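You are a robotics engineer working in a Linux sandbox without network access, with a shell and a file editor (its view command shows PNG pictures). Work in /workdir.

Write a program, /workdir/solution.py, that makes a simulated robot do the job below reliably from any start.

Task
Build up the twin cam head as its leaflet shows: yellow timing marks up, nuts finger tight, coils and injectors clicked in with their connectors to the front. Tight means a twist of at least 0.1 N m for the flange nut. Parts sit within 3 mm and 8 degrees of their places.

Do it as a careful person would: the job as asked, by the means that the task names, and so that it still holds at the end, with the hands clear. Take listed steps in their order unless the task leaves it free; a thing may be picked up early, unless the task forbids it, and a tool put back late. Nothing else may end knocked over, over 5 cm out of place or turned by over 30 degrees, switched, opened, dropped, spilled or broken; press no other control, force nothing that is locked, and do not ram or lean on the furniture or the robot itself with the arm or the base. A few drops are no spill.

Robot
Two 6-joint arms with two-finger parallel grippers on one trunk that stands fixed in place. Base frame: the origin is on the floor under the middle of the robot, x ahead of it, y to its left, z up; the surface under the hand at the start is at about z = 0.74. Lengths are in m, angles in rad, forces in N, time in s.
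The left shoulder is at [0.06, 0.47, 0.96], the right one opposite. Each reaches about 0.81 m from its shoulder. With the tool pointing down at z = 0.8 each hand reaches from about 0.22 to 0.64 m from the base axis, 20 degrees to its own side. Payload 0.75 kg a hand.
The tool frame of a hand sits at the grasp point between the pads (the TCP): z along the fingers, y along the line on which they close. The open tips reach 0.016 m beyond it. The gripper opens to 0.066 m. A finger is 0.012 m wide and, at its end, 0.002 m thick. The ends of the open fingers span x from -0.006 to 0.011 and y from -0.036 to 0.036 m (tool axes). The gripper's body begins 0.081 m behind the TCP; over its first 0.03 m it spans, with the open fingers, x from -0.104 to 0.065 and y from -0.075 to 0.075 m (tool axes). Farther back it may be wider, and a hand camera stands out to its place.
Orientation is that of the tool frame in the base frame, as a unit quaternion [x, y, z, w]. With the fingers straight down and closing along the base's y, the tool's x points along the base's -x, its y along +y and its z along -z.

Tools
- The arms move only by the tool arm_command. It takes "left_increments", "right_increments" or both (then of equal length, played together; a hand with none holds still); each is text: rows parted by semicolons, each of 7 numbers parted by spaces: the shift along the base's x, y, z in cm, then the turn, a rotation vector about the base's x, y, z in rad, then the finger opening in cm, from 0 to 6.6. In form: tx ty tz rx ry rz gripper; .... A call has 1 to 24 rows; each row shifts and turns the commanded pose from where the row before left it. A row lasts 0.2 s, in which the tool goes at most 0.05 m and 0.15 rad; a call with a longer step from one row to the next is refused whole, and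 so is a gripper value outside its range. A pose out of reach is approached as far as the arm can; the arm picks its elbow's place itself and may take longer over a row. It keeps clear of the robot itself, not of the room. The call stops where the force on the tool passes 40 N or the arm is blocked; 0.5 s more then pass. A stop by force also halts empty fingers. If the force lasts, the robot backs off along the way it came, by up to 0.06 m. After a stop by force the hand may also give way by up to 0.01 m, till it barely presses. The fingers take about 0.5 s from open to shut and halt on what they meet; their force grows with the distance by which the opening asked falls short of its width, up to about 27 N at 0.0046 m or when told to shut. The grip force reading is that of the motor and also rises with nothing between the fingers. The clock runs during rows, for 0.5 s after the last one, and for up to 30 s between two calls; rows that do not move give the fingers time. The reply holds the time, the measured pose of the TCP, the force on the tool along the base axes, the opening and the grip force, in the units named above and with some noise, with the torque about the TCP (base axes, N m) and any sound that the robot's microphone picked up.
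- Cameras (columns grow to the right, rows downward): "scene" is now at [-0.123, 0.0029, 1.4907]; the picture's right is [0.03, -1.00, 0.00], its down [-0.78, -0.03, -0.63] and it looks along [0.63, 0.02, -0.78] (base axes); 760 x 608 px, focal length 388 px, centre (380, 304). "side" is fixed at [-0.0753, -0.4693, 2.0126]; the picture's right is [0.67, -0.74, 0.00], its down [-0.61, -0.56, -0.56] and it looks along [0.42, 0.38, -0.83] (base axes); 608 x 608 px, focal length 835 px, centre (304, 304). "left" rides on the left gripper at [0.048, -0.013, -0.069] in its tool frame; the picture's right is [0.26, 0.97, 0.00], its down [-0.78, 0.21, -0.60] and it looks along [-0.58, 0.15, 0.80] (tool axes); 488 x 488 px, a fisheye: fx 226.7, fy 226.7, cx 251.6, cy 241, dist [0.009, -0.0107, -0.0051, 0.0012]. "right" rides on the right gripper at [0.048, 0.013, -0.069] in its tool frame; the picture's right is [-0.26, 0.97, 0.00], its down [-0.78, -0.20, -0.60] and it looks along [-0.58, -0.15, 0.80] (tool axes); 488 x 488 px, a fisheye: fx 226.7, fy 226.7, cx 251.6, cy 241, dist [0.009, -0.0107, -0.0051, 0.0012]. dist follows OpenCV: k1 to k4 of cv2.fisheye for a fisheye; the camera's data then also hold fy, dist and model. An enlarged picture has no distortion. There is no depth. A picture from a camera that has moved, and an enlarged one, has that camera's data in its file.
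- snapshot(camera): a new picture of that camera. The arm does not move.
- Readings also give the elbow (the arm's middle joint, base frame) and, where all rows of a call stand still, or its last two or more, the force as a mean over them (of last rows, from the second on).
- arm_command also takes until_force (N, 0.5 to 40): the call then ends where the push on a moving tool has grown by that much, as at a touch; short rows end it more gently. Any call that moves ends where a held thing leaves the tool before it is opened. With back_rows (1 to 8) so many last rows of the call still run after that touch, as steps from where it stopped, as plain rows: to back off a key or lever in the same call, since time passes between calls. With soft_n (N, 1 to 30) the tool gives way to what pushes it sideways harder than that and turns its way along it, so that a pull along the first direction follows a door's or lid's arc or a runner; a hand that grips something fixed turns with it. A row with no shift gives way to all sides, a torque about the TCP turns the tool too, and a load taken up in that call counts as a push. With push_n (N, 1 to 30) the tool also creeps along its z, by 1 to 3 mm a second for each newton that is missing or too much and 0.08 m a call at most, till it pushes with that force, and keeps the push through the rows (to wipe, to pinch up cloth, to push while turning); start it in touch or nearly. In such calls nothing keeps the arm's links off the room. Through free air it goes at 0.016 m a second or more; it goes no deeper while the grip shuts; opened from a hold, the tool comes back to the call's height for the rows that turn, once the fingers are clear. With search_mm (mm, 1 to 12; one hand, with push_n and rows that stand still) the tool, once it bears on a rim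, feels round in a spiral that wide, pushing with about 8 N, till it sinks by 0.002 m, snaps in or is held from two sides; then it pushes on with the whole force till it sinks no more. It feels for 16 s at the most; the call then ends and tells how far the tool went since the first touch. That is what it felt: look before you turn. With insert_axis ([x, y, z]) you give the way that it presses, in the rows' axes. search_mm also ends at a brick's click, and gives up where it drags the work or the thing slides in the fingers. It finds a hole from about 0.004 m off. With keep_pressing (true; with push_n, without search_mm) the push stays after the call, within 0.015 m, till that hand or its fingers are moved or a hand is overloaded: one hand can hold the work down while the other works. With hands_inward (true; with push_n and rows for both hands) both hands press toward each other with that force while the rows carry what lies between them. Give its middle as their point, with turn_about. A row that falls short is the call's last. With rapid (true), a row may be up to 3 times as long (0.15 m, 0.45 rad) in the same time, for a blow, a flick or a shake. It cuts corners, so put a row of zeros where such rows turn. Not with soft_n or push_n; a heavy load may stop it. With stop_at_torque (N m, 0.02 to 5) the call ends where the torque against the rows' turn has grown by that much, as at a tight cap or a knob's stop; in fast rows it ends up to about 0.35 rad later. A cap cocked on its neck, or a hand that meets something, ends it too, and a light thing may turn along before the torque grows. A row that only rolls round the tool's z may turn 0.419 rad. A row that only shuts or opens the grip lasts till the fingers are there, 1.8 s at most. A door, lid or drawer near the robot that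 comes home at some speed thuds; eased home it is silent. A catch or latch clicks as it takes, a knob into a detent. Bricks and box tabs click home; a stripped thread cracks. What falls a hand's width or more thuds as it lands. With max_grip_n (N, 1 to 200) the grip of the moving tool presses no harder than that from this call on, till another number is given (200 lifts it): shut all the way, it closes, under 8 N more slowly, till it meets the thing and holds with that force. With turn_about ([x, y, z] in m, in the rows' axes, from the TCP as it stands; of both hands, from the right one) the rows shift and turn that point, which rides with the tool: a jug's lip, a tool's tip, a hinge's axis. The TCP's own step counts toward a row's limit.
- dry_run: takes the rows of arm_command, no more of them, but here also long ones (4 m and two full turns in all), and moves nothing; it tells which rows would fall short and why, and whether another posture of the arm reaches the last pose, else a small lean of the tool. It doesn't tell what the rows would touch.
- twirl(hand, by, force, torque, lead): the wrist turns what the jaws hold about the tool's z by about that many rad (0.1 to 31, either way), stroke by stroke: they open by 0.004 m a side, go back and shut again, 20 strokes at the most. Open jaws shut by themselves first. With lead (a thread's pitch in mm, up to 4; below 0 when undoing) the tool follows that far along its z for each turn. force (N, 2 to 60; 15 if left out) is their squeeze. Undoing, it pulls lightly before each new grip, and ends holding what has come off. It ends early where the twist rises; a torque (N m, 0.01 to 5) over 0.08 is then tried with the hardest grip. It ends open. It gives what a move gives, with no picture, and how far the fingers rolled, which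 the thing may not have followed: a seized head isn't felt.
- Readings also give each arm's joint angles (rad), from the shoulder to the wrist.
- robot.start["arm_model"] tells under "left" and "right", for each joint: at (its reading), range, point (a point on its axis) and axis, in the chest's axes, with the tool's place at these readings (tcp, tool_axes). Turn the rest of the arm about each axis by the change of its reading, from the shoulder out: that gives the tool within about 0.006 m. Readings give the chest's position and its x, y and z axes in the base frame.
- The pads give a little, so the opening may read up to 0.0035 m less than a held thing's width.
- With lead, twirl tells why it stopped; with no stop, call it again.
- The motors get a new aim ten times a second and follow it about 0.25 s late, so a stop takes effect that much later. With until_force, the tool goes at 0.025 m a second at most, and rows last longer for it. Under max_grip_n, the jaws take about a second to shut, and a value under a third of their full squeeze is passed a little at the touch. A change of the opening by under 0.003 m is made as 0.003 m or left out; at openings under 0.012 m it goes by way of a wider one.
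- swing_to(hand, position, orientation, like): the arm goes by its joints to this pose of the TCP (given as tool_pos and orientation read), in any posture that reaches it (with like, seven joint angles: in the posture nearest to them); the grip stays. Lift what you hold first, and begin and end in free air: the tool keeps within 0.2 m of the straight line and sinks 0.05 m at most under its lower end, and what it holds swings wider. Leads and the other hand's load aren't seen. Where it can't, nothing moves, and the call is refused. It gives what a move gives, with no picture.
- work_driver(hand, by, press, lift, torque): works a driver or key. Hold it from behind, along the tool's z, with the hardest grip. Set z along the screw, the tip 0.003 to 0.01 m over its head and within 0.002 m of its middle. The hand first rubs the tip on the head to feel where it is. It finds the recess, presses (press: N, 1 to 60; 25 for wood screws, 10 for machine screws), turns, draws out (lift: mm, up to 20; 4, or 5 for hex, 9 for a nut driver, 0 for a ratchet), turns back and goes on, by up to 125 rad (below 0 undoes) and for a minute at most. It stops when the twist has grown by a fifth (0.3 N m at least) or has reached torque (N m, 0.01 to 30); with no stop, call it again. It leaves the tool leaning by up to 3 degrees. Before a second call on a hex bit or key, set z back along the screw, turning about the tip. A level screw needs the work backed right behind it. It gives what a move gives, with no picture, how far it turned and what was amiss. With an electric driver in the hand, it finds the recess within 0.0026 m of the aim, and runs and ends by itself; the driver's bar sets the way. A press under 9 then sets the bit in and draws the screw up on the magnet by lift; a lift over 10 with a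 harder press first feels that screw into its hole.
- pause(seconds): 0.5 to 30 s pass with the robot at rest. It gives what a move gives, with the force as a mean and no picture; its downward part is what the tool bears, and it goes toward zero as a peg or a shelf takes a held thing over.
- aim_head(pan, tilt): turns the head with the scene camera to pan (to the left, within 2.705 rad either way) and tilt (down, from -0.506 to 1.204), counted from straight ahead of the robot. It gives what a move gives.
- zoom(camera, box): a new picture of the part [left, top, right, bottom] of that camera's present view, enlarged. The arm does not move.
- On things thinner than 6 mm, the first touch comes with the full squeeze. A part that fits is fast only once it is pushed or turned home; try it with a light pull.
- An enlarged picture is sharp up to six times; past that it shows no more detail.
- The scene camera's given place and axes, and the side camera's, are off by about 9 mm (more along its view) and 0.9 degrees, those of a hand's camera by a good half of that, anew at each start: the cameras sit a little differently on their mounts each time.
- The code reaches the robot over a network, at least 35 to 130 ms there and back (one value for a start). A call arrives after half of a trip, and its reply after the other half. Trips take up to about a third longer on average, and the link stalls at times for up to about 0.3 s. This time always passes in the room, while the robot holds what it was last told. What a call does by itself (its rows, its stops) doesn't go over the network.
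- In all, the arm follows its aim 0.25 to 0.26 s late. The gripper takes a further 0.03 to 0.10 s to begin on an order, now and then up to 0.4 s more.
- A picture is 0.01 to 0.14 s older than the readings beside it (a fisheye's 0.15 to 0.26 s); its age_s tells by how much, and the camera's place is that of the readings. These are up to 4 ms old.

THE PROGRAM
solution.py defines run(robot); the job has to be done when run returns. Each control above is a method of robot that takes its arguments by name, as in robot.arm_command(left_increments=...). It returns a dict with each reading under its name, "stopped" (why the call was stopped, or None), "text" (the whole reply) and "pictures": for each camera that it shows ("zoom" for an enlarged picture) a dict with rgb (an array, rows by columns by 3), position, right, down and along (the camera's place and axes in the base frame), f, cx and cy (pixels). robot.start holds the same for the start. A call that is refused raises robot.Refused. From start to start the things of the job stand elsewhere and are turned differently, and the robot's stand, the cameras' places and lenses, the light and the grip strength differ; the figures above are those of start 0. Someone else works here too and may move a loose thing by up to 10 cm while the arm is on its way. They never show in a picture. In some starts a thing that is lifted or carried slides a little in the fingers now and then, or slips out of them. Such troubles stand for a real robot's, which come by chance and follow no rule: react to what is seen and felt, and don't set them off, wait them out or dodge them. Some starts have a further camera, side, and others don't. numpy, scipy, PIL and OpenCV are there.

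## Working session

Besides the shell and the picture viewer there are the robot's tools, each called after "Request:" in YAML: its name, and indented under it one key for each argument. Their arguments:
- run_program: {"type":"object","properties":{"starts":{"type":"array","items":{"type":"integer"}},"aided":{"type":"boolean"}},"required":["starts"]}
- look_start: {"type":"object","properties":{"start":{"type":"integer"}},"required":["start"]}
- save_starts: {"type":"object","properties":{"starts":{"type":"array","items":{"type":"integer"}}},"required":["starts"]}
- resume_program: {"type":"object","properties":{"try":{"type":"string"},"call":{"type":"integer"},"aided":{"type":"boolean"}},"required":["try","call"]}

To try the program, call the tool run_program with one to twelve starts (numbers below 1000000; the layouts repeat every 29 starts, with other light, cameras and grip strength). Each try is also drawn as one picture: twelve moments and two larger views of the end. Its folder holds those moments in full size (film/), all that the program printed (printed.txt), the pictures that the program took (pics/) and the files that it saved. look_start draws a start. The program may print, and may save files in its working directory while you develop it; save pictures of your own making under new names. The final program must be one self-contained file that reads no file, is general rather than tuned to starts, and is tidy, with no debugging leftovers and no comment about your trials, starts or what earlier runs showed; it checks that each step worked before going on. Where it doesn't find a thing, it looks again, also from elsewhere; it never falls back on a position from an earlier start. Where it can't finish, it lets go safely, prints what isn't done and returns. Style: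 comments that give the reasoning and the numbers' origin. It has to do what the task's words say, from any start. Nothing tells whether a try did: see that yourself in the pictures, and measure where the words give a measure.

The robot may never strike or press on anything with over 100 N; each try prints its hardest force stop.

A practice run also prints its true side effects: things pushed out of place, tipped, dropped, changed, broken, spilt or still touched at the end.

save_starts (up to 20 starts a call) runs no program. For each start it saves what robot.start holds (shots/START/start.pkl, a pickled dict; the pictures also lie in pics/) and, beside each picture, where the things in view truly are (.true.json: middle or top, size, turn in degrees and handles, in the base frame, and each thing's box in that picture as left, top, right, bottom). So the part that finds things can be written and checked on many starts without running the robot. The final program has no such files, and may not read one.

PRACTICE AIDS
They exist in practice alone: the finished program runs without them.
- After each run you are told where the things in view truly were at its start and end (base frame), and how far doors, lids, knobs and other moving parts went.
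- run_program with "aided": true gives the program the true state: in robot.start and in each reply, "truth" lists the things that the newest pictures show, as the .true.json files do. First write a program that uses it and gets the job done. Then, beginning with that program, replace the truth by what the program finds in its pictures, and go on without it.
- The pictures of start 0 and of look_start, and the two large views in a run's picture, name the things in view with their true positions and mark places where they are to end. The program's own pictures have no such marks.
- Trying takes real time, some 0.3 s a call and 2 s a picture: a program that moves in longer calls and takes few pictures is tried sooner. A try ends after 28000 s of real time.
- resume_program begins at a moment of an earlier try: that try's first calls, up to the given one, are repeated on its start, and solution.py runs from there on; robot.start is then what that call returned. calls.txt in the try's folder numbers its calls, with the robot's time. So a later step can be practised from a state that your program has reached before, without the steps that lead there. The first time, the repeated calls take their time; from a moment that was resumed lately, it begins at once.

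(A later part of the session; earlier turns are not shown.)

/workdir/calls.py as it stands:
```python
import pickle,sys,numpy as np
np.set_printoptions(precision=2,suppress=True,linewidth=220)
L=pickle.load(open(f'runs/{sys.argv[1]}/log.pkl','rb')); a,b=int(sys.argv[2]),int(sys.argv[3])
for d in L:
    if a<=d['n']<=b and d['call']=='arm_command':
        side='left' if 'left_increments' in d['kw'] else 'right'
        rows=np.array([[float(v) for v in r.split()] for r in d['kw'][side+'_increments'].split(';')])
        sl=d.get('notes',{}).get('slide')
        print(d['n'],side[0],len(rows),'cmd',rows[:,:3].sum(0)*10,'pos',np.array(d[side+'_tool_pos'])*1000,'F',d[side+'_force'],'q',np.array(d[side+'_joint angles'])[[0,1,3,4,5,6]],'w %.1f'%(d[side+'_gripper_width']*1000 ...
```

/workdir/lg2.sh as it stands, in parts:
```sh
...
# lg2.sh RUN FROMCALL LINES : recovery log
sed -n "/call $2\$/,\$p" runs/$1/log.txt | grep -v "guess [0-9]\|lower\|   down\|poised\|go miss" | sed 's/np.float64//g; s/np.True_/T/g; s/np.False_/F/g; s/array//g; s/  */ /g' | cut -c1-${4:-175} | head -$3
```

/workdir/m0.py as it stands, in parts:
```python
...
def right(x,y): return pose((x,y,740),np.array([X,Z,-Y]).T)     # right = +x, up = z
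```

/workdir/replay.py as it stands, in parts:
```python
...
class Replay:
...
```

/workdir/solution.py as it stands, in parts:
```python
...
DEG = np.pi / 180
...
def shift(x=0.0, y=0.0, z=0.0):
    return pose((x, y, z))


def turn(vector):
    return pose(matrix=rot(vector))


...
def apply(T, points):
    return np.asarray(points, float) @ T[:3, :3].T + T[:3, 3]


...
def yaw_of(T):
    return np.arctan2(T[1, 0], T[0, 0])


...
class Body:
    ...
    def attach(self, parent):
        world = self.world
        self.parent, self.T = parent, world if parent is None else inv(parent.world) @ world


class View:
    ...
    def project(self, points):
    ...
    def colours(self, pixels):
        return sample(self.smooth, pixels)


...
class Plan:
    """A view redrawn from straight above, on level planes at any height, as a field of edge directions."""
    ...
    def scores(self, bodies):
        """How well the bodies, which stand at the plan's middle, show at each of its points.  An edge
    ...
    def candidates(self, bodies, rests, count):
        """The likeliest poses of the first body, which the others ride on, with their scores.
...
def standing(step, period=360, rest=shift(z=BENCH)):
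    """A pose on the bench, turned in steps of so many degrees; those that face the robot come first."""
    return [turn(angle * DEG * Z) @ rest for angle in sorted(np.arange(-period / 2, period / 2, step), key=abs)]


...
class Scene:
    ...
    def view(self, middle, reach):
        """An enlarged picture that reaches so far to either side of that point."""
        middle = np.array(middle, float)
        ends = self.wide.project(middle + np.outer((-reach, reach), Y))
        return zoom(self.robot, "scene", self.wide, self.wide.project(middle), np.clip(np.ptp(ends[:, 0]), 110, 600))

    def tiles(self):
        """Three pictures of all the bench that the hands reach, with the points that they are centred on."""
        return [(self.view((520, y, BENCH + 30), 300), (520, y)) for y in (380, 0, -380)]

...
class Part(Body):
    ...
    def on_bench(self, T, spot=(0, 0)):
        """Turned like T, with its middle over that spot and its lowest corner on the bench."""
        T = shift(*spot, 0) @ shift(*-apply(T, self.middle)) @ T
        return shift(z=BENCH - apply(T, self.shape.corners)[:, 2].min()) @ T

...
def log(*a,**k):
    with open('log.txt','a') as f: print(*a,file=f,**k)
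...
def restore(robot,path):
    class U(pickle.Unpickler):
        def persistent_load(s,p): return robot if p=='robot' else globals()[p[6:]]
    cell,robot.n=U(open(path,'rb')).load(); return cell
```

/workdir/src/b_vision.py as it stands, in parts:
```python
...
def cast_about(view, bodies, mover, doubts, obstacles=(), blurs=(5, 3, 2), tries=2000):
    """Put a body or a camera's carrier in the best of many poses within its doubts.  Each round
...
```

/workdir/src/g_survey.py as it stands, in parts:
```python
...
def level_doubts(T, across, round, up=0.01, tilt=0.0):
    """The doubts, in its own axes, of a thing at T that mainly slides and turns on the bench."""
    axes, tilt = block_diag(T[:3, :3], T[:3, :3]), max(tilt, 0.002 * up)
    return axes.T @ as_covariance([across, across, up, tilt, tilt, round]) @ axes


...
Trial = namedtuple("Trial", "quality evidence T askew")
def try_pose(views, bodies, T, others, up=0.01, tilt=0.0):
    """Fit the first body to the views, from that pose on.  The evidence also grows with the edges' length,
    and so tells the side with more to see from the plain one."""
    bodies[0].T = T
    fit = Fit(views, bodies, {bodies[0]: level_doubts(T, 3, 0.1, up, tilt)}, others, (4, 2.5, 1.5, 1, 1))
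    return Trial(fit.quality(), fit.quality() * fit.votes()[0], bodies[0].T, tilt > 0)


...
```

```bash
cd /workdir && sed -n '715,770p' runs/052_start1/log.txt | grep -v "guess [0-9]" | sed 's/np.float64//g; s/np.True_/T/g; s/np.False_/F/g; s/array//g; s/  */ /g' | cut -c1-200; echo; sed -n '131,136p' runs/052_start7/log.txt | sed 's/np.float64//g; s/np.True_/T/g; s/np.False_/F/g; s/array//g; s/  */ /g' | cut -c1-200; python3 calls.py 052_start7 145 150 | cut -c1-250
```

```text
 grasp nut left merit 0.52 tool [ 0.81 0. -0.59] [4.28 0. 7.74]
 [v162] look nut marks 0.78 part 0.80 0.73 [ 0.06 0.1 -0.02 -0.01 0.02 -0.08] hand [-0.03 0.07 0.12 -0.03 0.04 -0.02]
 at [-0.3 -0.17 1.05 -0.33 -0.59 -0.53]
 grip 12.2 [-0.15 -0.18 1.16 -0.34 -0.58 -0.49] 33.3
 lifted [-1.27 -0.19 24.87 -0.31 -0.48 -0.44] [ 3.3 -2.7 -6.4] t 1470.3 call 821
 [v163] look nut marks 0.7 part 0.60 0.63 [ 0.85 0.34 0.49 -1.09 4.13 0.25] hand [-0.33 0.01 0.26 0.07 -0.16 -0.08]
 go miss [-0.6 -0.71 -1.19 -0.1 0.18 0.14]
 poised [-0.11 0.1 1.17]
 down [ 1.32 -0.65 1.22] 4.1
 ENTER False [ 1.12 -0.5 1.22 -1.67 -1.8 -0.4 ] call 837
 [v164] look nut marks 0.73 part 0.65 0.64 [ 4.18 0.25 -0.17 -0.25 0.62 3.16] hand [-0.43 0.15 0.31 0.05 -0.1 -0.03]
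 go miss [ 0.08 1.44 -1.04 0.12 -0.25 0.17]
 poised [-0.36 0.15 1.74]
 down [ 1.17 -0.19 0.87] 4.8
 down [ 3. -1.39 1.43] 4.7
 ENTER False [ 2.8 -1.24 1.43 -1.49 -2.25 0.99] call 846
 [v165] look nut marks 0.76 part 0.60 0.58 [ 0.52 -0.39 0.1 -0.73 -0.6 -0.06] hand [-0.11 -0. 0.09 0.01 -0.06 -0.03]
 go miss [ 1.06 1.52 0.99 -0.16 0.15 0.4 ]
 poised [-0.23 0.34 2.16]
 down [ 0.27 0.46 -0.55] 4.7
 down [ 0.25 0.45 -0.57] 4.7
 press [ 0.24 0.6 -0.65] 6.9
 press [ 0.2 0.69 -0.89] 8.7
 ENTER False [-0. 0.84 -0.89 -0.42 0.65 0.52] call 863
 [v166] look nut marks 0.75 part 0.65 0.67 [ 1.12 -0.07 -0.25 -1.06 3.16 -0.27] hand [-0.24 0.06 0.16 0.04 -0.1 -0.04]
 go miss [-1.18 -0.19 -0.56 0.13 -0.21 0.1 ]
 poised [-0.39 0.39 1.51]
 down [0.79 0.99 0.63] 1.8
 down [0.83 0.89 0.6 ] 4.8
 ENTER False [ 0.63 1.04 0.6 -0.78 -0.97 -0.21] call 875
 LOST nut [668.98 24.54 892.94 -0.36 -0.11 -36.2 ] stopped in row 9 (left hand): the held thing left the tool; the commanded pose is now the measured one None t 1548.2
TROUBLE the nut slipped out of the fingers ('v167', ([334., 1., 746.]), [(([ 543., -244., 746.]), 0, -82.0), (([665., 30., 882.]), 0, -20.0)])
===== fit_nut (70, -95) attempt 2 t 1548.2 call 877

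 [v031] FOUND tappet 0.69 False [605.68 393.3 753.27] z [ 0.05 -1. 0. ] ('v032', ([617., 384., 753.]), [(([617., 385., 754.]), 90, 3.0), (([581., 429., 755.]), 0, -90.0)])
 grasp tappet left merit -0.46 tool [ 0.64 0. -0.77] [ 3.06 0. 17.57]
 grasp tappet right merit -1.06 tool [ 0. 0. -1.] [ 0. 0. 12.]
 righting tappet left 264 tool [-0.02 0.44 -0.9 ] lean 90
 STOPPED stopped in row 21 (left hand): the force on the tool passed its limit at 52 N (the readings are from after the stop); the commanded pose is now the measured one [-5.8 0.1 2.4]
TROUBLE the left arm was stopped on its way ('v033', ([617., 384., 753.]), [(([617., 385., 754.]), 90, 3.0), (([581., 429., 755.]), 0, -90.0)])
149 l 22 cmd [ 322.93  -63.28 -150.53] pos [628.5 365.9 862.1] F [-5.8, 0.1, 2.4] q [ 0.34  1.03  0.62 -0.48  1.58 -1.11] w 38.1  stopped in row 21 (left hand): the force on the tool passed its limit at 52 N (the readings are from after the stop); th
```

```bash
cd /workdir/runs/052_start1 && ls v16[2-7]* && python3 -c "
import cv2,glob,numpy as np
ims=[cv2.imread(glob.glob('v%d*'%k)[0]) for k in (163,164,165,166)]
print([i.shape for i in ims])
ims=[cv2.resize(i[:,732:],(600,600)) for i in ims]
cv2.imwrite('/workdir/tmp/a.png',np.vstack([np.hstack(ims[:2]),np.hstack(ims[2:])]))"; cd ..; for r in 046_start* 050_start*; do echo -n "$r: "; sed -n '/===== fit_nut/,/===== click_in/p' $r/log.txt | grep -o "ENTER [TF]\|===== fit_nut" | sed 's/ENTER //; s/===== fit_nut/ |/' | tr -d '\n'; echo; done
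```

```text
v162_nut.jpg
v163_nut.jpg
v164_nut.jpg
v165_nut.jpg
v166_nut.jpg
v167_trouble.jpg
[(730, 1464, 3), (730, 1464, 3), (730, 1464, 3), (730, 1464, 3)]
046_start1: 
046_start10:  |T |T | | |T |T |
046_start11:  |T |T | | |T |T
046_start12:  | |T |T | | | |T |T |
046_start13:  |FT |T | | | |T |T | |
046_start14:  |T | |T | | | |T | | | |T |
046_start2:  | |T | |T | |T | |T
046_start5:  |T |T | | |T |T |
046_start6: 
046_start7:  |T |T | |T |T |
046_start8: 
046_start9:  |T |T |FT |T
050_start35: 
050_start37: 
050_start6: 
050_start8: 
```

View /workdir/tmp/a.png

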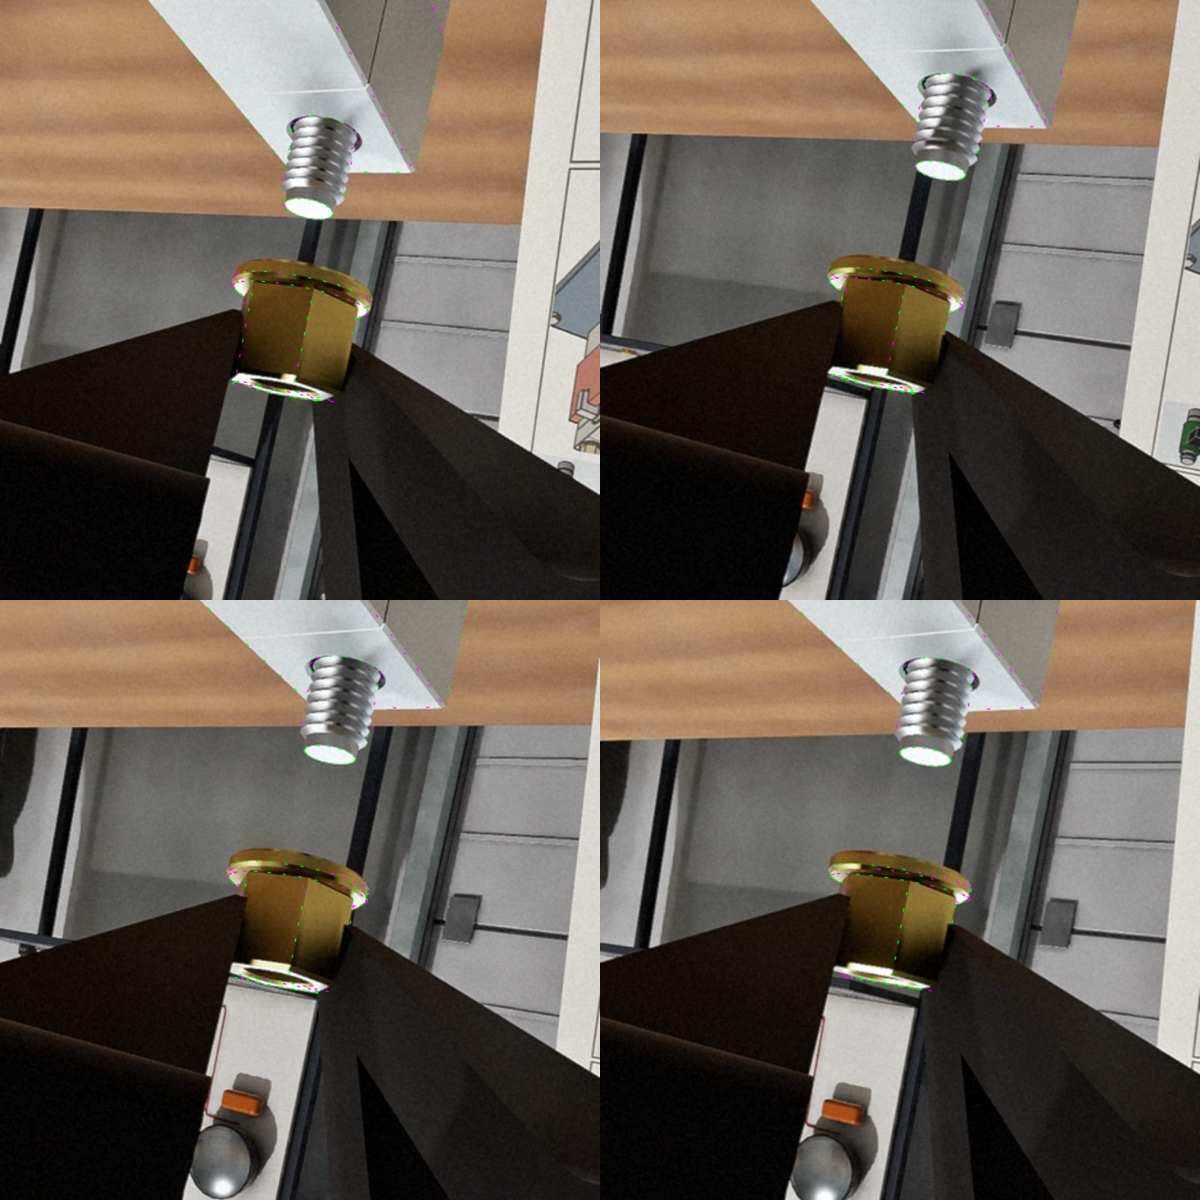

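```bash
cd /workdir && for r in 4 9; do grep -n "=====\|DROP\|TROUBLE\|FAILED\|FOUND\|not found\|STOPPED" runs/052_start$r/log.txt | sed -n '/fit_camshaft/,$p' | sed 's/np.float64//g; s/np.True_/T/g; s/np.False_/F/g; s/array//g; s/  */ /g' | cut -c1-190 | head -24; echo; done
```

```text
358:===== fit_camshaft -1 attempt 0 t 702.8 call 377
366:DROP camshaft call 393
369:TROUBLE the camshaft slipped out of the fingers ('v085', ([ 619., -183., 781.]), [(([ 619., -179., 773.]), 42, -90.0), (([ 683., -180., 773.]), 0, -90.0)])
370:===== fit_camshaft -1 attempt 1 t 736.2 call 396
372: [v086] FOUND camshaft 0.84 False [ 632.85 -184.79 779.12] z [ 0.65 -0.01 0.76] ('v087', ([ 624., -182., 779.]), [(([ 619., -179., 773.]), 42, -90.0), (([ 683., -180., 773.]), 0, -90.0)]
382:DROP camshaft call 411
385:TROUBLE the camshaft slipped out of the fingers ('v089', ([ 624., -182., 779.]), [(([ 619., -178., 773.]), 23, -90.0), (([ 683., -180., 773.]), 0, -90.0)])
386:===== fit_camshaft -1 attempt 2 t 775.9 call 414
394: [v096] FOUND camshaft 0.82 False [ 631.07 -184.09 779.89] z [ 0.32 -0. 0.95] ('v097', ([ 622., -181., 780.]), [(([ 619., -178., 773.]), 23, -90.0), (([ 683., -180., 773.]), 0, -90.0)])
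433:===== fit_camshaft 1 attempt 0 t 889.3 call 476
442:DROP camshaft call 488
445:TROUBLE the camshaft slipped out of the fingers ('v105', ([ 683., -184., 783.]), [(([ 683., -178., 773.]), 92, -90.0), (([550., 130., 850.]), 2, -90.0)])
446:===== fit_camshaft 1 attempt 1 t 917.7 call 491
453: [v106] FOUND camshaft 0.75 False [ 695.55 -184.2 779.54] z [ 0.87 -0.01 0.5 ] ('v107', ([ 687., -181., 780.]), [(([ 683., -178., 773.]), 92, -90.0), (([550., 130., 850.]), 2, -90.0)])
459:TROUBLE the right arm does not reach [ 685. -182. 785.] ('v109', ([ 691., -181., 775.]), [(([ 683., -178., 773.]), 92, -90.0), (([550., 130., 850.]), 2, -90.0)])
460:===== fit_camshaft 1 attempt 2 t 943.7 call 498
489: [v119] not found camshaft 0.50 False [339.3 -4.8 768.47] z [ 0.98 -0.01 0.17] ('v120', ([329., -5., 768.]), [(([303., -3., 761.]), 33, -90.0), (([550., 130., 850.]), 2, -90.0)])
496: [v121] not found camshaft 0.50 False [339.3 -4.8 768.47] z [ 0.98 -0.01 0.17] ('v122', ([329., -5., 768.]), [(([303., -3., 761.]), 33, -90.0), (([550., 130., 850.]), 2, -90.0)])
503: [v123] not found camshaft 0.50 False [339.3 -4.8 768.47] z [ 0.98 -0.01 0.17] ('v124', ([329., -5., 768.]), [(([303., -3., 761.]), 33, -90.0), (([550., 130., 850.]), 2, -90.0)])
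504:TROUBLE the camshaft is nowhere to be seen ('v125', ([329., -5., 768.]), [(([303., -3., 761.]), 33, -90.0), (([550., 130., 850.]), 2, -90.0)])
505:===== fit_camshaft 1 attempt 3 t 1032.8 call 541
512: [v126] not found camshaft 0.50 False [339.3 -4.8 768.47] z [ 0.98 -0.01 0.17] ('v127', ([329., -5., 768.]), [(([303., -3., 761.]), 33, -90.0), (([550., 130., 850.]), 2, -90.0)])
519: [v128] not found camshaft 0.50 False [339.3 -4.8 768.47] z [ 0.98 -0.01 0.17] ('v129', ([329., -5., 768.]), [(([303., -3., 761.]), 33, -90.0), (([550., 130., 850.]), 2, -90.0)])
526: [v130] FOUND camshaft 0.51 False [315.12 88.57 754.56] z [-0.64 0.01 -0.76] ('v131', ([303., 88., 755.]), [(([303., -3., 761.]), 33, -90.0), (([550., 130., 850.]), 2, -90.0)])

387:===== fit_camshaft -1 attempt 0 t 707.8 call 397
413:DROP camshaft call 434
416:TROUBLE the camshaft slipped out of the fingers ('v093', ([324., -2., 768.]), [(([247., -15., 760.]), 175, -66.0), (([ 683., -180., 773.]), 0, -90.0)])
417:===== fit_camshaft -1 attempt 1 t 783.8 call 437
424: [v094] not found camshaft 0.50 False [323.31 0.21 767.91] z [ 0.1 -0.04 0.99] ('v095', ([324., -2., 768.]), [(([247., -15., 760.]), 175, -66.0), (([ 683., -180., 773.]), 0, -90.0)])
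431: [v096] not found camshaft 0.50 False [323.31 0.21 767.91] z [ 0.1 -0.04 0.99] ('v097', ([324., -2., 768.]), [(([247., -15., 760.]), 175, -66.0), (([ 683., -180., 773.]), 0, -90.0)])
438: [v098] FOUND camshaft 0.59 True [247.56 -15.2 753.1 ] z [-0.34 -0.09 -0.94] ('v099', ([248., -17., 753.]), [(([247., -15., 760.]), 175, -66.0), (([ 683., -180., 773.]), 0, -90.0)])
453:TROUBLE the fingers do not get to the camshaft ('v101', ([247., -17., 754.]), [(([247., -15., 760.]), 175, -66.0), (([ 683., -180., 773.]), 0, -90.0)])
454:===== fit_camshaft -1 attempt 2 t 848.6 call 463
470:DROP camshaft call 483
473:TROUBLE the camshaft slipped out of the fingers ('v110', ([249., -16., 752.]), [(([224., -13., 764.]), 85, -79.0), (([ 683., -180., 773.]), 0, -90.0)])
474:===== fit_camshaft -1 attempt 3 t 886.9 call 486
481: [v111] not found camshaft 0.50 False [248.38 -14.84 752.39] z [ 0.03 0.08 -1. ] ('v112', ([249., -16., 752.]), [(([224., -13., 764.]), 85, -79.0), (([ 683., -180., 773.]), 0, -90.0)])
488: [v113] not found camshaft 0.50 False [248.38 -14.84 752.39] z [ 0.03 0.08 -1. ] ('v114', ([249., -16., 752.]), [(([224., -13., 764.]), 85, -79.0), (([ 683., -180., 773.]), 0, -90.0)])
495: [v115] not found camshaft 0.50 False [248.38 -14.84 752.39] z [ 0.03 0.08 -1. ] ('v116', ([249., -16., 752.]), [(([224., -13., 764.]), 86, -79.0), (([ 683., -180., 773.]), 0, -90.0)])
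496:TROUBLE the camshaft is nowhere to be seen ('v117', ([249., -16., 752.]), [(([224., -13., 764.]), 86, -79.0), (([ 683., -180., 773.]), 0, -90.0)])
497:===== fit_camshaft -1 attempt 4 t 920.8 call 499
504: [v118] not found camshaft 0.50 False [248.38 -14.84 752.39] z [ 0.03 0.08 -1. ] ('v119', ([249., -16., 752.]), [(([224., -13., 764.]), 86, -79.0), (([ 683., -180., 773.]), 0, -90.0)])
511: [v120] not found camshaft 0.50 False [248.38 -14.84 752.39] z [ 0.03 0.08 -1. ] ('v121', ([249., -16., 752.]), [(([224., -13., 764.]), 86, -79.0), (([ 683., -180., 773.]), 0, -90.0)])
518: [v122] not found camshaft 0.50 False [248.38 -14.84 752.39] z [ 0.03 0.08 -1. ] ('v123', ([249., -16., 752.]), [(([224., -13., 764.]), 86, -79.0), (([ 683., -180., 773.]), 0, -90.0)])
519:TROUBLE the camshaft is nowhere to be seen ('v124', ([249., -16., 752.]), [(([224., -13., 764.]), 86, -79.0), (([ 683., -180., 773.]), 0, -90.0)])
520:===== fit_camshaft -1 attempt 5 t 964.0 call 512
527: [v125] not found camshaft 0.50 False [248.38 -14.84 752.39] z [ 0.03 0.08 -1. ] ('v126', ([249., -16., 752.]), [(([224., -13., 764.]), 86, -79.0), (([ 683., -180., 773.]), 0, -90.0)])
534: [v127] not found camshaft 0.50 False [248.38 -14.84 752.39] z [ 0.03 0.08 -1. ] ('v128', ([249., -16., 752.]), [(([224., -13., 764.]), 86, -79.0), (([ 683., -180., 773.]), 0, -90.0)])
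```

```bash
cd /workdir && sed -n '461,490p' runs/052_start4/log.txt | sed 's/np.float64//g; s/np.True_/T/g; s/np.False_/F/g; s/array//g; s/  */ /g' | cut -c1-170; python3 -c "
import cv2,glob,numpy as np
g=lambda r,k: cv2.imread(glob.glob('runs/052_start%d/v%03d*'%(r,k))[0])
ims=[g(4,119),g(9,94),g(9,98),g(9,95)]
print([i.shape for i in ims])
ims=[cv2.resize(i,(750,600)) for i in ims]
cv2.imwrite('/workdir/tmp/a.png',np.vstack([np.hstack(ims[:2]),np.hstack(ims[2:])]))"
```

```text
 [v110] spot bridge 0.88 [ 0.28 0.16 -0.11 -0.02 -0.01 -0.02]
 [v111] spot bridge 0.82 [ 0.07 0.02 -0.07 0. 0. 0.01]
 [v112] spot nut 0.65 [ 0. -0. 0. -0.01 0.01 0.07]
 [v113] spot nut 0.72 [-0.01 -0.05 0. -0.02 0.01 -0.76]
 [v114] spot nut 0.68 [ 0.04 -0.04 -0. -0. 0. -0.3 ]
 [v115] spot nut 0.68 [ 0.02 -0.03 0. -0.02 0. -0.38]
 [v116] spot camshaft 0.85 [-0.48 0.29 -0.13 0.15 4.73 0.04]
 grasp camshaft left merit -1.08 tool [ 0.64 0. -0.77] [ 4.5 2. -5.36]
 grasp camshaft right merit -1.11 tool [ 0.72 0. -0.69] [ 5.04 2. -4.86]
 righting camshaft right 88 tool [ 0.53 0.25 -0.81] lean 87
 guess 0 0.73
 [v117] look camshaft marks 0.89 part 0.72 0.72 [-0.35 0.15 0.54 -0.14 2.82 -0.24] hand [ 0.07 0.09 -0.03 -0.01 0.09 0.04]
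 at [-0.11 0.72 -0.48 -0.22 -0.18 0.09]
 grip 20.5 [-0.11 0.82 -0.49 -0.15 -0.16 0.05] 33.0
 lifted [ 1.77 1.65 27.39 0.03 2.72 0.09] [-8.8 -3.4 -6.8] t 975.0 call 516
 put down camshaft 83 [332.89 -2.06 767.07] lean 80 tool [ 0.62 0.31 -0.72]
 guess 0 0.69
 guess 1 0.68
 guess 2 0.71
 [v118] look camshaft marks 0.62 part 0.69 0.69 [-0.38 -0.08 0.05 0.34 3.83 -0.26] hand [ 0.67 -0.45 0.3 -0.14 0.02 0.14]
 lower [-0.4 -4.26 1.84 -0.45 -0.39 -0.29] -3.2
 lower [-0.7 -4.8 1.49 -0.62 -0.28 -0.32] -4.4
 guess camshaft 0.26 False [329.53 -6.94 772.74] lean 40
 guess camshaft 0.00 False [ 69.3 196.2 767.28] lean 4
 guess camshaft 0.00 False [ 69.3 -16.8 767.28] lean 4
 guess camshaft 0.00 False [ 69.3 34.2 767.28] lean 4
 guess camshaft 0.00 False [ 69.3 -58.8 767.28] lean 4
 guess camshaft 0.17 False [ 430.31 -185.56 763.68] lean 60
 [v119] not found camshaft 0.50 False [339.3 -4.8 768.47] z [ 0.98 -0.01 0.17] ('v120', ([329., -5., 768.]), [(([303., -3., 761.]), 33, -90.0), (([550., 130., 850.]), 2, 
 guess camshaft 0.26 False [327.88 -6.9 770.82] lean 60
[(730, 915, 3), (730, 915, 3), (730, 732, 3), (608, 760, 3)]
```

View /workdir/tmp/a.png

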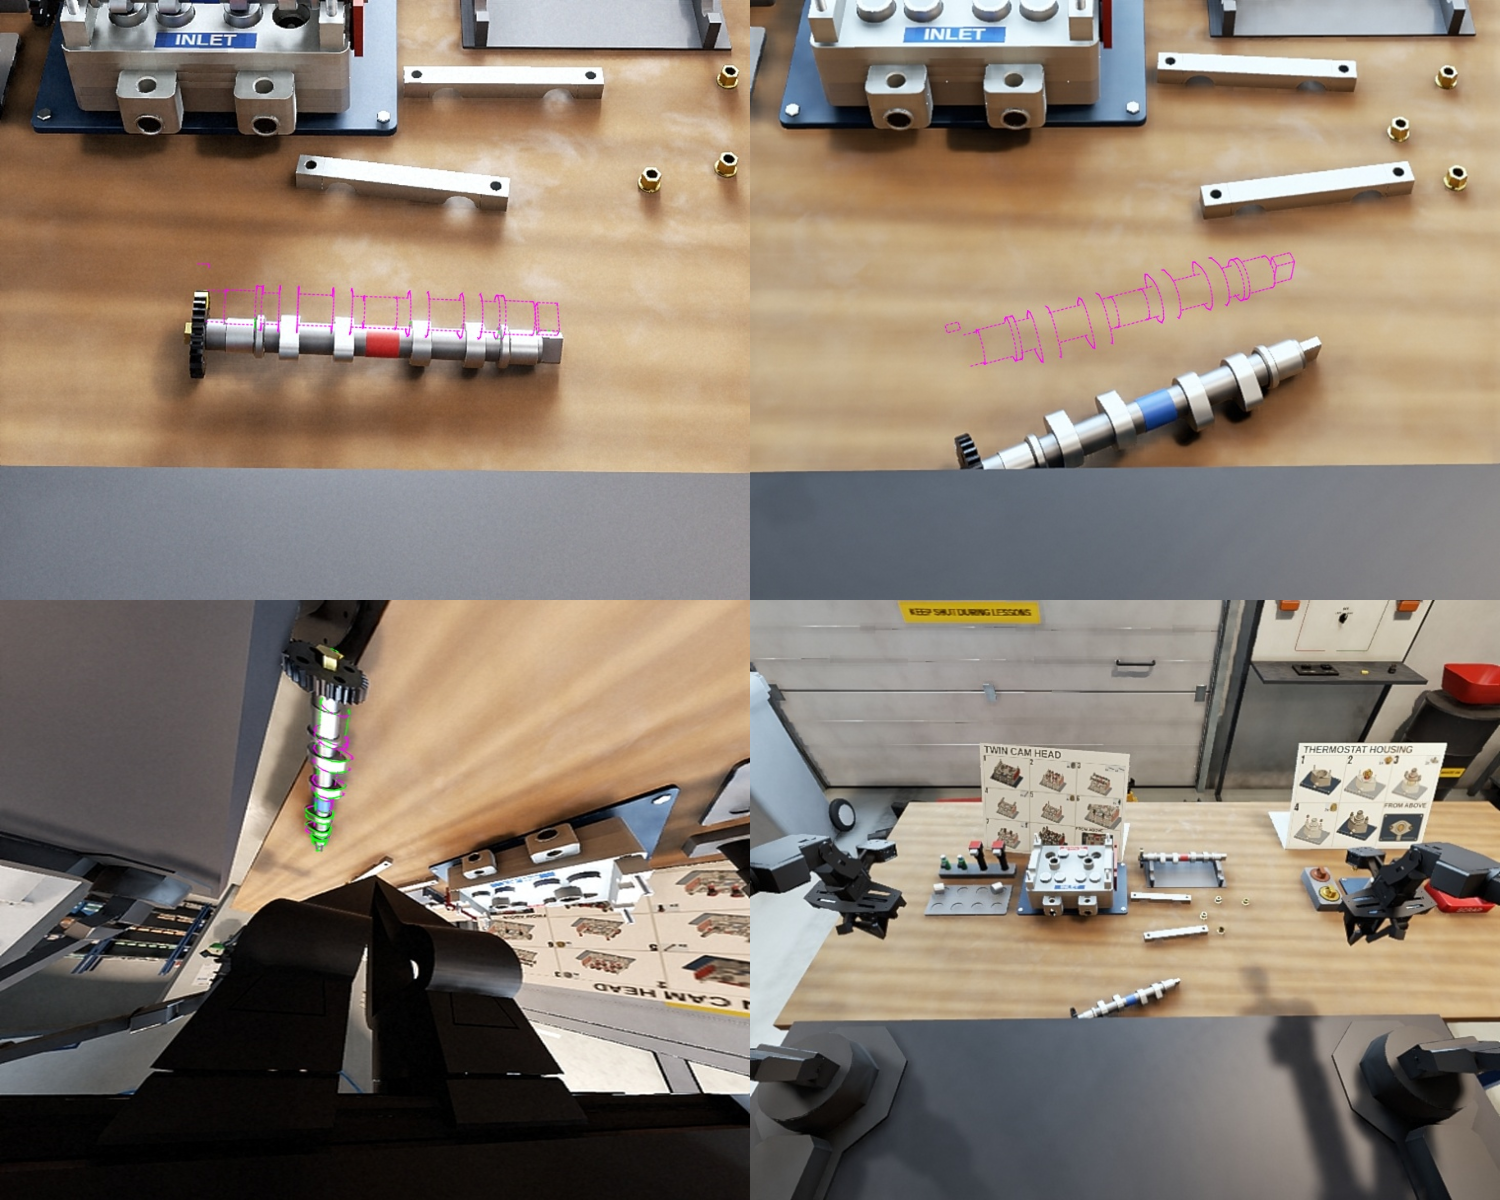

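```bash
cd /workdir && cat replay.py; cat tmp/t2.py; ls runs/052_start4/pics | sed -n '1,6p'; ls runs/052_start4/pics | wc -l; ls runs/052_start4/ck_*; python3 calls.py 052_start4 520 535 | cut -c1-160; grep -n "def camshaft_shape" -A32 src/c_shapes.py
```

```text
"""Replays a try's recorded replies."""
import pickle,cv2,numpy as np,os
class Replay:
    def __init__(s,run,n=0):
        s.dir=f'/workdir/runs/{run}'; s.L={d['n']:d for d in pickle.load(open(s.dir+'/log.pkl','rb'))[1:]}; s.first=min(s.L)-1; s.n=n
        fs=sorted((f for f in os.listdir(s.dir+'/pics') if f.endswith('png') and not f.startswith('000_')),key=lambda f:int(f.split('_')[0])); ks=[n for n in sorted(s.L) if s.L[n]['pictures']]; s.F=dict(zip(ks[::-1],fs[::-1]))
        s.start={'truth':1}; s.Refused=Exception; s.strict=True
    def __getattr__(s,name):
        if name.startswith('_'): raise AttributeError(name)
        def call(**kw):
            s.n+=1; d=dict(s.L[s.n]); assert d['call']==name,(s.n,d['call'],name)
            if s.strict and name=='arm_command': assert all(len(d['kw'].get(k,''))//12==len(v)//12 for k,v in kw.items() if k.endswith('ments')),(s.n,kw,d['kw'])
            d['pictures']={k:dict(p,rgb=cv2.imread(f'{s.dir}/pics/{s.F[s.n]}')[...,::-1].copy()) for k,p in d['pictures'].items()}
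            return d
        return call
import sys,time,glob; sys.path.insert(0,'/workdir'); import os; os.chdir('/workdir/tmp')
import solution as S; from replay import Replay
from solution import *
S.log=lambda *a,**k:None
# survey on recorded starts
for run in sys.argv[1:]:
    r=Replay(run); r.strict=False; L=pickle.load(open('/workdir/runs/%s/log.pkl'%run,'rb'))
    c=S.restore(r,'/workdir/runs/%s/ck_cal.pkl'%run); n=[d['n'] for d in L if d['call']=='aim_head'][0]; r.n=n-1
    q=[]; ol=S.locate
    def loc(plans,bodies,*a,**k):
        v=ol(plans,bodies,*a,**k); q.append('%s %.2f'%(bodies[0].name[:3],v)); return v
    S.locate=loc; t=time.time(); old=[b.T for b in c.bridges+c.nuts]
    try:
        c.scene=Scene(r,0,0.85); c.find_kit(c.scene.tiles()); print(run,*q[4:],'%.0fs'%(time.time()-t),np.round([np.linalg.norm(b.T[:3,3]-o[:3,3]) for b,o in zip(c.bridges+c.nuts,old)],1))
    except Trouble as e: print(run,*q[4:],e)
    S.locate=ol
000_left.json
000_left.png
000_right.json
000_right.png
000_scene.json
000_scene.png
476
runs/052_start4/ck_cal.pkl
runs/052_start4/ck_drop155.pkl
runs/052_start4/ck_drop220.pkl
runs/052_start4/ck_drop393.pkl
runs/052_start4/ck_drop411.pkl
runs/052_start4/ck_drop488.pkl
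runs/052_start4/ck_drop51.pkl
runs/052_start4/ck_s00.pkl
runs/052_start4/ck_s01.pkl
runs/052_start4/ck_s02.pkl
runs/052_start4/ck_s03.pkl
runs/052_start4/ck_s04.pkl
runs/052_start4/ck_s05.pkl
runs/052_start4/ck_s06.pkl
runs/052_start4/ck_s07.pkl
runs/052_start4/ck_s08.pkl
520 r 22 cmd [-147.56  178.52  -49.67] pos [320.2 -12.7 783.3] F [-2.2, -5.0, -2.1] q [ 1.24  0.66  1.79 -1.34  0.51  0.81] w 20.5   
523 r 5 cmd [ -3.23  -5.39 -10.89] pos [318.6 -13.1 776.2] F [-0.1, 0.5, -2.7] q [ 1.26  0.69  1.79 -1.47  0.58  0.94] w 20.5   
524 r 3 cmd [-0.1  -1.74 -6.11] pos [318.1 -15.1 770.3] F [0.9, 1.1, -3.2] q [ 1.26  0.7   1.8  -1.49  0.58  0.97] w 20.5 want [ 0.   0.  -4.8] got [-0.61 -1.83
525 r 3 cmd [0.91 1.15 3.03] pos [317.8 -15.6 770. ] F [0.1, -1.4, -4.4] q [ 1.26  0.7   1.8  -1.49  0.58  0.97] w 20.5 want [ 0.  0. -3.] got [-0.29 -0.54 -0.3
526 r 3 cmd [-1.83 -2.54 -4.01] pos [317.4 -16.3 768.9] F [1.3, 2.6, -4.2] q [ 1.26  0.7   1.8  -1.48  0.58  0.96] w 20.5   
527 r 3 cmd [0. 0. 0.] pos [315.9 -16.3 768.1] F [-0.4, -0.2, -1.3] q [ 1.26  0.7   1.8  -1.47  0.57  0.96] w 33.8   
528 r 7 cmd [-24.65   9.85  27.55] pos [294.7 -12.3 788.2] F [1.6, 0.0, -5.4] q [ 1.29  0.65  1.71 -0.99  0.65  0.44] w 33.4   
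529 r 21 cmd [ -13.33 -433.94  144.07] pos [ 275.9 -433.3  945.9] F [-1.3, 1.0, -3.7] q [ 0.1  -0.41  2.38  0.09  1.15 -0.09] w 33.4   
94:def camshaft_shape():
95-    """Origin in the middle of the coloured band, y towards the sprocket, z to the timing mark."""
96-    s = Shape(3)
97-    s.rod(-11 * Y, 11 * Y, 10.5)
98-    for side in (-1, 1):
99-        for a, b in ((11.5, 19.7), (32.3, 55.7), (68.3, 80)):
100-            s.rod(side * a * Y, side * b * Y, 10.4, rims=(False, False))
101-        s.rod(side * 80 * Y, side * 84 * Y, 14.5)                               # thrust collar
102-        s.rod(side * 85 * Y, side * 104.6 * Y, 11.3, rims=(False, True))        # journal
103-        heel = [(side * 15.2 * np.cos(a), 0, 15.2 * np.sin(a)) for a in np.linspace(-2.1, 2.1, 9)]
104-        nose = [(side * (6.7 * np.cos(a) - 16), 0, 6.7 * np.sin(a)) for a in np.linspace(2.1, 4.18, 4)]
105-        for middle in (side * 26, side * 62):
106-            ring = np.array(heel + nose) + (middle - 6.3) * Y
107-            s.prism(ring, 12.6 * Y, edges=False)
108-            s.outline(ring)
109-            s.outline(ring + 12.6 * Y)
110-    s.rod(105 * Y, 118 * Y, 10.4, rims=(False, False))
111-    s.rod(118 * Y, 126 * Y, 28, rims=(False, False), sides=False)               # sprocket
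112-    s.outline(rectangle((-3, 3), (117.7, 126.3), 29.3))                         # timing mark
113-    s.box((-4.1, 4.1), (-122, -108), (-10, 10))                                 # flat tail
114-    return s.done()
115-
116-
117-def bridge_shape():
118-    """Origin in the middle of its underside, x along it."""
119-    s = Shape(4)
120-    s.box((-80, 80), (-9, 9), (0, BRIDGE_HEIGHT), edges=False)
121-    s.outline(rectangle((-80, 80), (-9, 9), BRIDGE_HEIGHT))
122-    for end in (-1, 1):
123-        for z in (0, BRIDGE_HEIGHT):
124-            s.circle((end * 70, 0, z), 4.3)
125-        for x in (33, 57, 80):
126-            s.line((end * x, -9, 0), (end * x, 9, 0))
```

```bash
cd /workdir && cat > tmp/t3.py <<'EOF'
import sys,time,glob; sys.path.insert(0,'/workdir'); import os; os.chdir('/workdir/tmp')
import solution as S; from replay import Replay
from solution import *
S.log=lambda *a,**k:None
run='052_start4'
r=Replay(run); r.strict=False
c=S.restore(r,'/workdir/runs/%s/ck_drop488.pkl'%run)
print([(n,r.L[n]['call']) for n in range(529,536)])
part=c.right.held; part.attach(None); c.right.held=None
r.n=529
pt=np.array([339.3,-4.8,768.]); view=c.scene.view(pt,130+part.reach); print(part.reach,part.middle)
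plan=Plan(view,pt,130+part.reach,3.0)
rests=standing(1.6,360,part.on_bench(turn(part.pitch*X)))
for rest in rests[:1]:
    part.T=shift(*plan.middle)@rest; s=plan.scores([part]); print(s.shape,s.min(),s.max(),np.isnan(s).sum(),plan.points[np.unravel_index(s.argmax(),s.shape)])
for s,T in plan.candidates([part],rests,8): print(s,T[:3,3],yaw_of(T)/DEG)
EOF
python3 tmp/t3.py
```

```text
[(529, 'arm_command'), (530, 'zoom'), (531, 'snapshot'), (532, 'zoom'), (533, 'zoom'), (534, 'zoom'), (535, 'snapshot')]
126.107445531619 [0.   2.15 7.22]
(180, 180) -0.2750259240143552 0.1583510037009507 0 [603.3 202.2   0. ]
0.1842803312042717 [600.46 -12.43 759.93] 5.599999999999341
0.1827555504854594 [600.37 194.56 759.93] 2.3999999999993515
0.1567525302009412 [ 69.41 194.56 759.93] 3.9999999999993454
0.1565453551900166 [531.16  38.84 759.93] -175.20000000000002
0.1472425114187039 [600.37 -63.44 759.93] 2.3999999999993515
0.14495567437122425 [ 69.44 -15.16 759.93] 175.19999999999874
0.1397451282369034 [528.23 125.56 759.93] -2.400000000000631
0.13778904573153566 [572.98 -12.19 759.93] -168.80000000000004
```

```bash
cd /workdir && cat >> tmp/t3.py <<'EOF'
for step in (3,2,1.5):
  plan=Plan(view,pt,130+part.reach,step); out=[]
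  for roll in range(-180,180,30):
    part.T=shift(*plan.middle)@part.on_bench(turn(part.pitch*X)@turn(roll*DEG*Y)); s=plan.scores([part])
    m=(np.linalg.norm(plan.points[...,:2]-(312,-5),axis=2)<30); k=np.unravel_index(np.where(m,s,-1).argmax(),s.shape)
    out.append('%d:%.2f/%.2f'%(roll,s[k],s.max())); 
  print(step,*out)
best=Trial(0,0,0,0)
for roll in range(-180,180,20):
    T=shift(312,-5,761)@turn(part.pitch*X)@turn(roll*DEG*Y); part.T=T
    cast_about(view,[part],part,level_doubts(T,4,0.03,1,0.02),[],blurs=(6,4,2))
    t=try_pose([view],[part],part.T,[],3,0.05); print(roll,'%.2f %.0f'%(t.quality,t.evidence),t.T[:3,3].round(1),end=' | ')
EOF
python3 tmp/t3.py | tail -4
```

```text
3 -180:0.04/0.14 -150:0.05/0.16 -120:0.03/0.17 -90:0.03/0.16 -60:0.00/0.13 -30:0.02/0.16 0:0.02/0.14 30:0.05/0.15 60:0.02/0.15 90:0.03/0.15 120:0.02/0.16 150:0.03/0.15
2 -180:0.18/0.18 -150:0.19/0.19 -120:0.18/0.18 -90:0.16/0.16 -60:0.15/0.15 -30:0.14/0.15 0:0.17/0.17 30:0.21/0.21 60:0.19/0.19 90:0.16/0.16 120:0.16/0.16 150:0.17/0.17
1.5 -180:0.26/0.26 -150:0.27/0.27 -120:0.27/0.27 -90:0.26/0.26 -60:0.25/0.25 -30:0.23/0.23 0:0.27/0.27 30:0.29/0.29 60:0.29/0.29 90:0.26/0.26 120:0.26/0.26 150:0.23/0.23
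-180 0.77 193 [314.   -8.2 759.9] | -160 0.39 48 [309.8  -7.8 758.4] | -140 0.81 206 [315.   -8.4 758.2] | -120 0.79 197 [314.6  -8.3 758.9] | -100 0.80 204 [314.7  -8.4 758.7] | -80 0.76 193 [314.6  -8.5 759. ] | -60 0.74 187 [314.4  -8.6 759.2] | -40 0.75 190 [314.3  -8.2 759.5] | -20 0.77 200 [313.5  -8.  760.9] | 0 0.78 203 [314.   -8.2 760. ] | 20 0.82 217 [314.3  -8.3 759.5] | 40 0.83 219 [314.   -8.2 760. ] | 60 0.80 207 [314.   -8.2 759.9] | 80 0.81 203 [313.8  -8.2 760.3] | 100 0.38 47 [310.6  -8.1 756.2] | 120 0.77 193 [313.7  -8.1 760.4] | 140 0.75 192 [313.2  -8.  761.4] | 160 0.77 198 [313.2  -8.  761.3] | 
```

```bash
cd /workdir && cat > tmp/t4.py <<'EOF'
import sys,time,glob; sys.path.insert(0,'/workdir'); import os; os.chdir('/workdir/tmp')
import solution as S; from replay import Replay
from solution import *
S.log=lambda *a,**k:None
ims=[]
for run in sorted(os.path.basename(p) for p in glob.glob('/workdir/runs/046_*')):
    r=Replay(run); r.strict=False; L=pickle.load(open('/workdir/runs/%s/log.pkl'%run,'rb'))
    c=S.restore(r,'/workdir/runs/%s/ck_cal.pkl'%run); n=[d['n'] for d in L if d['call']=='aim_head'][0]; r.n=n+1
    v=c.scene.tiles()[1][0]; out=[]
    for s in c.camshafts:
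        p=v.project(apply(s.T,(0,122,29.3))); out.append(v.colours(p).round()); 
    out.append(v.colours(v.project(np.array([400,0,740.]))).round())
    p=v.project(apply(c.camshafts[0].T,(30,122,15))).astype(int); ims.append(cv2.resize(v.rgb[p[1]-50:p[1]+50,p[0]-35:p[0]+35],None,fx=3.3,fy=3.3,interpolation=cv2.INTER_CUBIC))
    print(run,*out)
cv2.imwrite('a.png',np.vstack([np.hstack(ims[:6]),np.hstack(ims[6:])])[...,::-1])
EOF
python3 tmp/t4.py; cat src/d_kin.py | sed -n '1,58p' | grep -n "def aim" -A12; grep -n "def azimuth_of" -A4 src/*.py
```

```text
046_start1 [254. 254. 157.] [254. 254. 162.] [199. 152. 105.]
9:def aim(azimuth, tilt=0.0):
10-    """Fingers closing level, tipped from straight down towards the azimuth."""
11-    return rot(azimuth * Z) @ rot(-tilt * Y) @ DOWN
12-
13-
14-def azimuth_of(hand):
15-    return np.arctan2(-hand[0, 1], hand[1, 1])
16-
17-
18-class Kinematics:
19-    def __init__(self, model, chest):
20-        self.at = np.array(model["at"])[JOINTS]
21-        self.low, self.high = np.array(model["range"])[JOINTS].T
src/d_kin.py:14:def azimuth_of(hand):
src/d_kin.py-15-    return np.arctan2(-hand[0, 1], hand[1, 1])
src/d_kin.py-16-
src/d_kin.py-17-
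src/d_kin.py-18-class Kinematics:Traceback (most recent call last):
  File "/workdir/tmp/t4.py", line 13, in <module>
    p=v.project(apply(c.camshafts[0].T,(30,122,15))).astype(int); ims.append(cv2.resize(v.rgb[p[1]-50:p[1]+50,p[0]-35:p[0]+35],None,fx=3.3,fy=3.3,interpolation=cv2.INTER_CUBIC))
                                                                             ~~~~~~~~~~^^^^^^^^^^^^^^^^^^^^^^^^^^^^^^^^^^^^^^^^^^^^^^^^^^^^^^^^^^^^^^^^^^^^^^^^^^^^^^^^^^^^^^^^^
cv2.error: OpenCV(4.12.0) /io/opencv/modules/imgproc/src/resize.cpp:4208: error: (-215:Assertion failed) !ssize.empty() in function 'resize'
```

View /workdir/tmp/a.png

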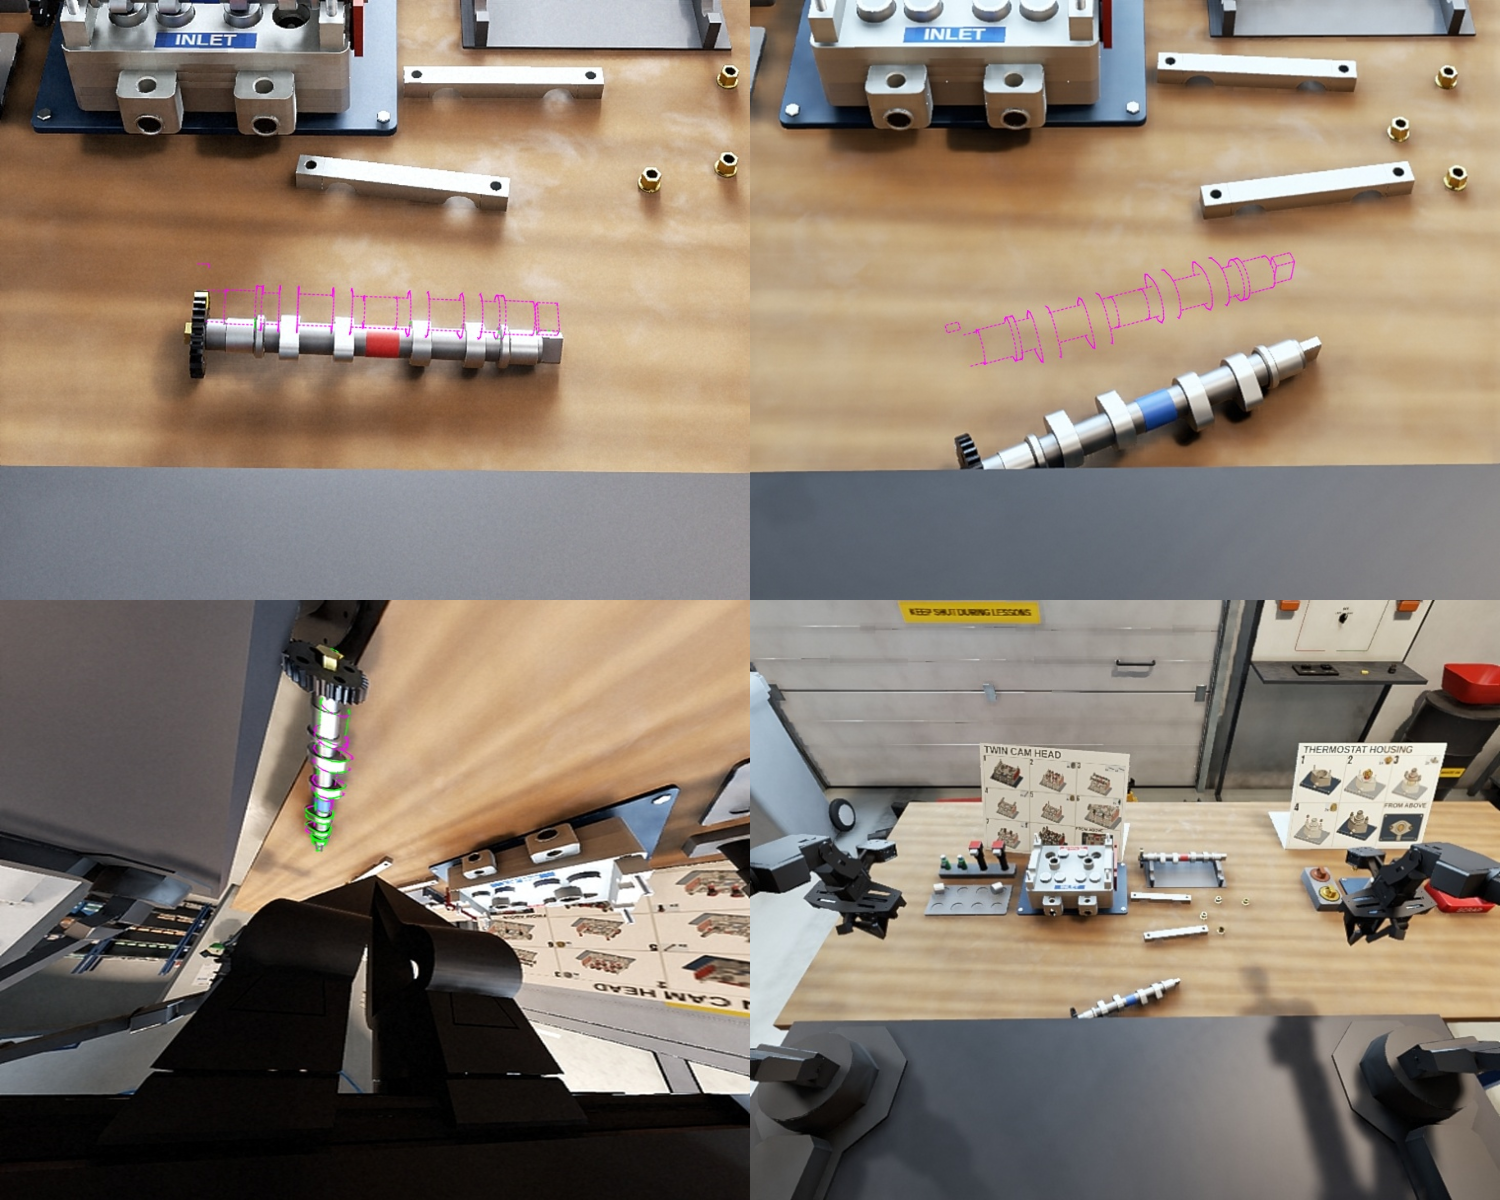

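```bash
cd /workdir && sed -i 's/    p=v.project(apply(c.camshafts\[0\].T,(30,122,15))).astype(int); ims.append.*/    p=v.project(apply(c.camshafts[0].T,(30,122,15))); ims.append(cv2.resize(cv2.getRectSubPix(v.rgb,(70,100),tuple(p)),None,fx=3.3,fy=3.3,interpolation=cv2.INTER_CUBIC))/; s/r.n=n+1$/r.n=[d["n"] for d in L if d["call"]=="zoom" and d["kw"]["camera"]=="scene"][0]-1/' tmp/t4.py && python3 tmp/t4.py
```

```text
046_start1 [254. 254. 157.] [254. 254. 162.] [199. 152. 105.]
046_start10 [47. 42. 39.] [109. 100.  90.] [79. 54. 35.]
046_start11 [185. 153. 113.] [73. 47. 28.] [185. 159. 125.]
046_start12 [236. 239. 228.] [238. 239. 235.] [160. 130. 100.]
046_start13 [241. 245. 230.] [244. 248. 233.] [167. 136. 100.]
046_start14 [237. 235. 209.] [239. 237. 213.] [187. 154. 122.]
046_start2 [255. 254. 196.] [254. 254. 206.] [201. 159. 116.]
046_start5 [255. 255. 227.] [254. 254. 239.] [196. 152. 106.]
046_start6 [242. 235. 216.] [240. 233. 216.] [193. 165. 130.]
046_start7 [251. 241. 147.] [250. 241. 155.] [176. 128.  84.]
046_start8 [247. 250. 246.] [248. 250. 250.] [197. 169. 133.]
046_start9 [188. 156. 112.] [205. 193. 181.] [189. 160. 120.]
```

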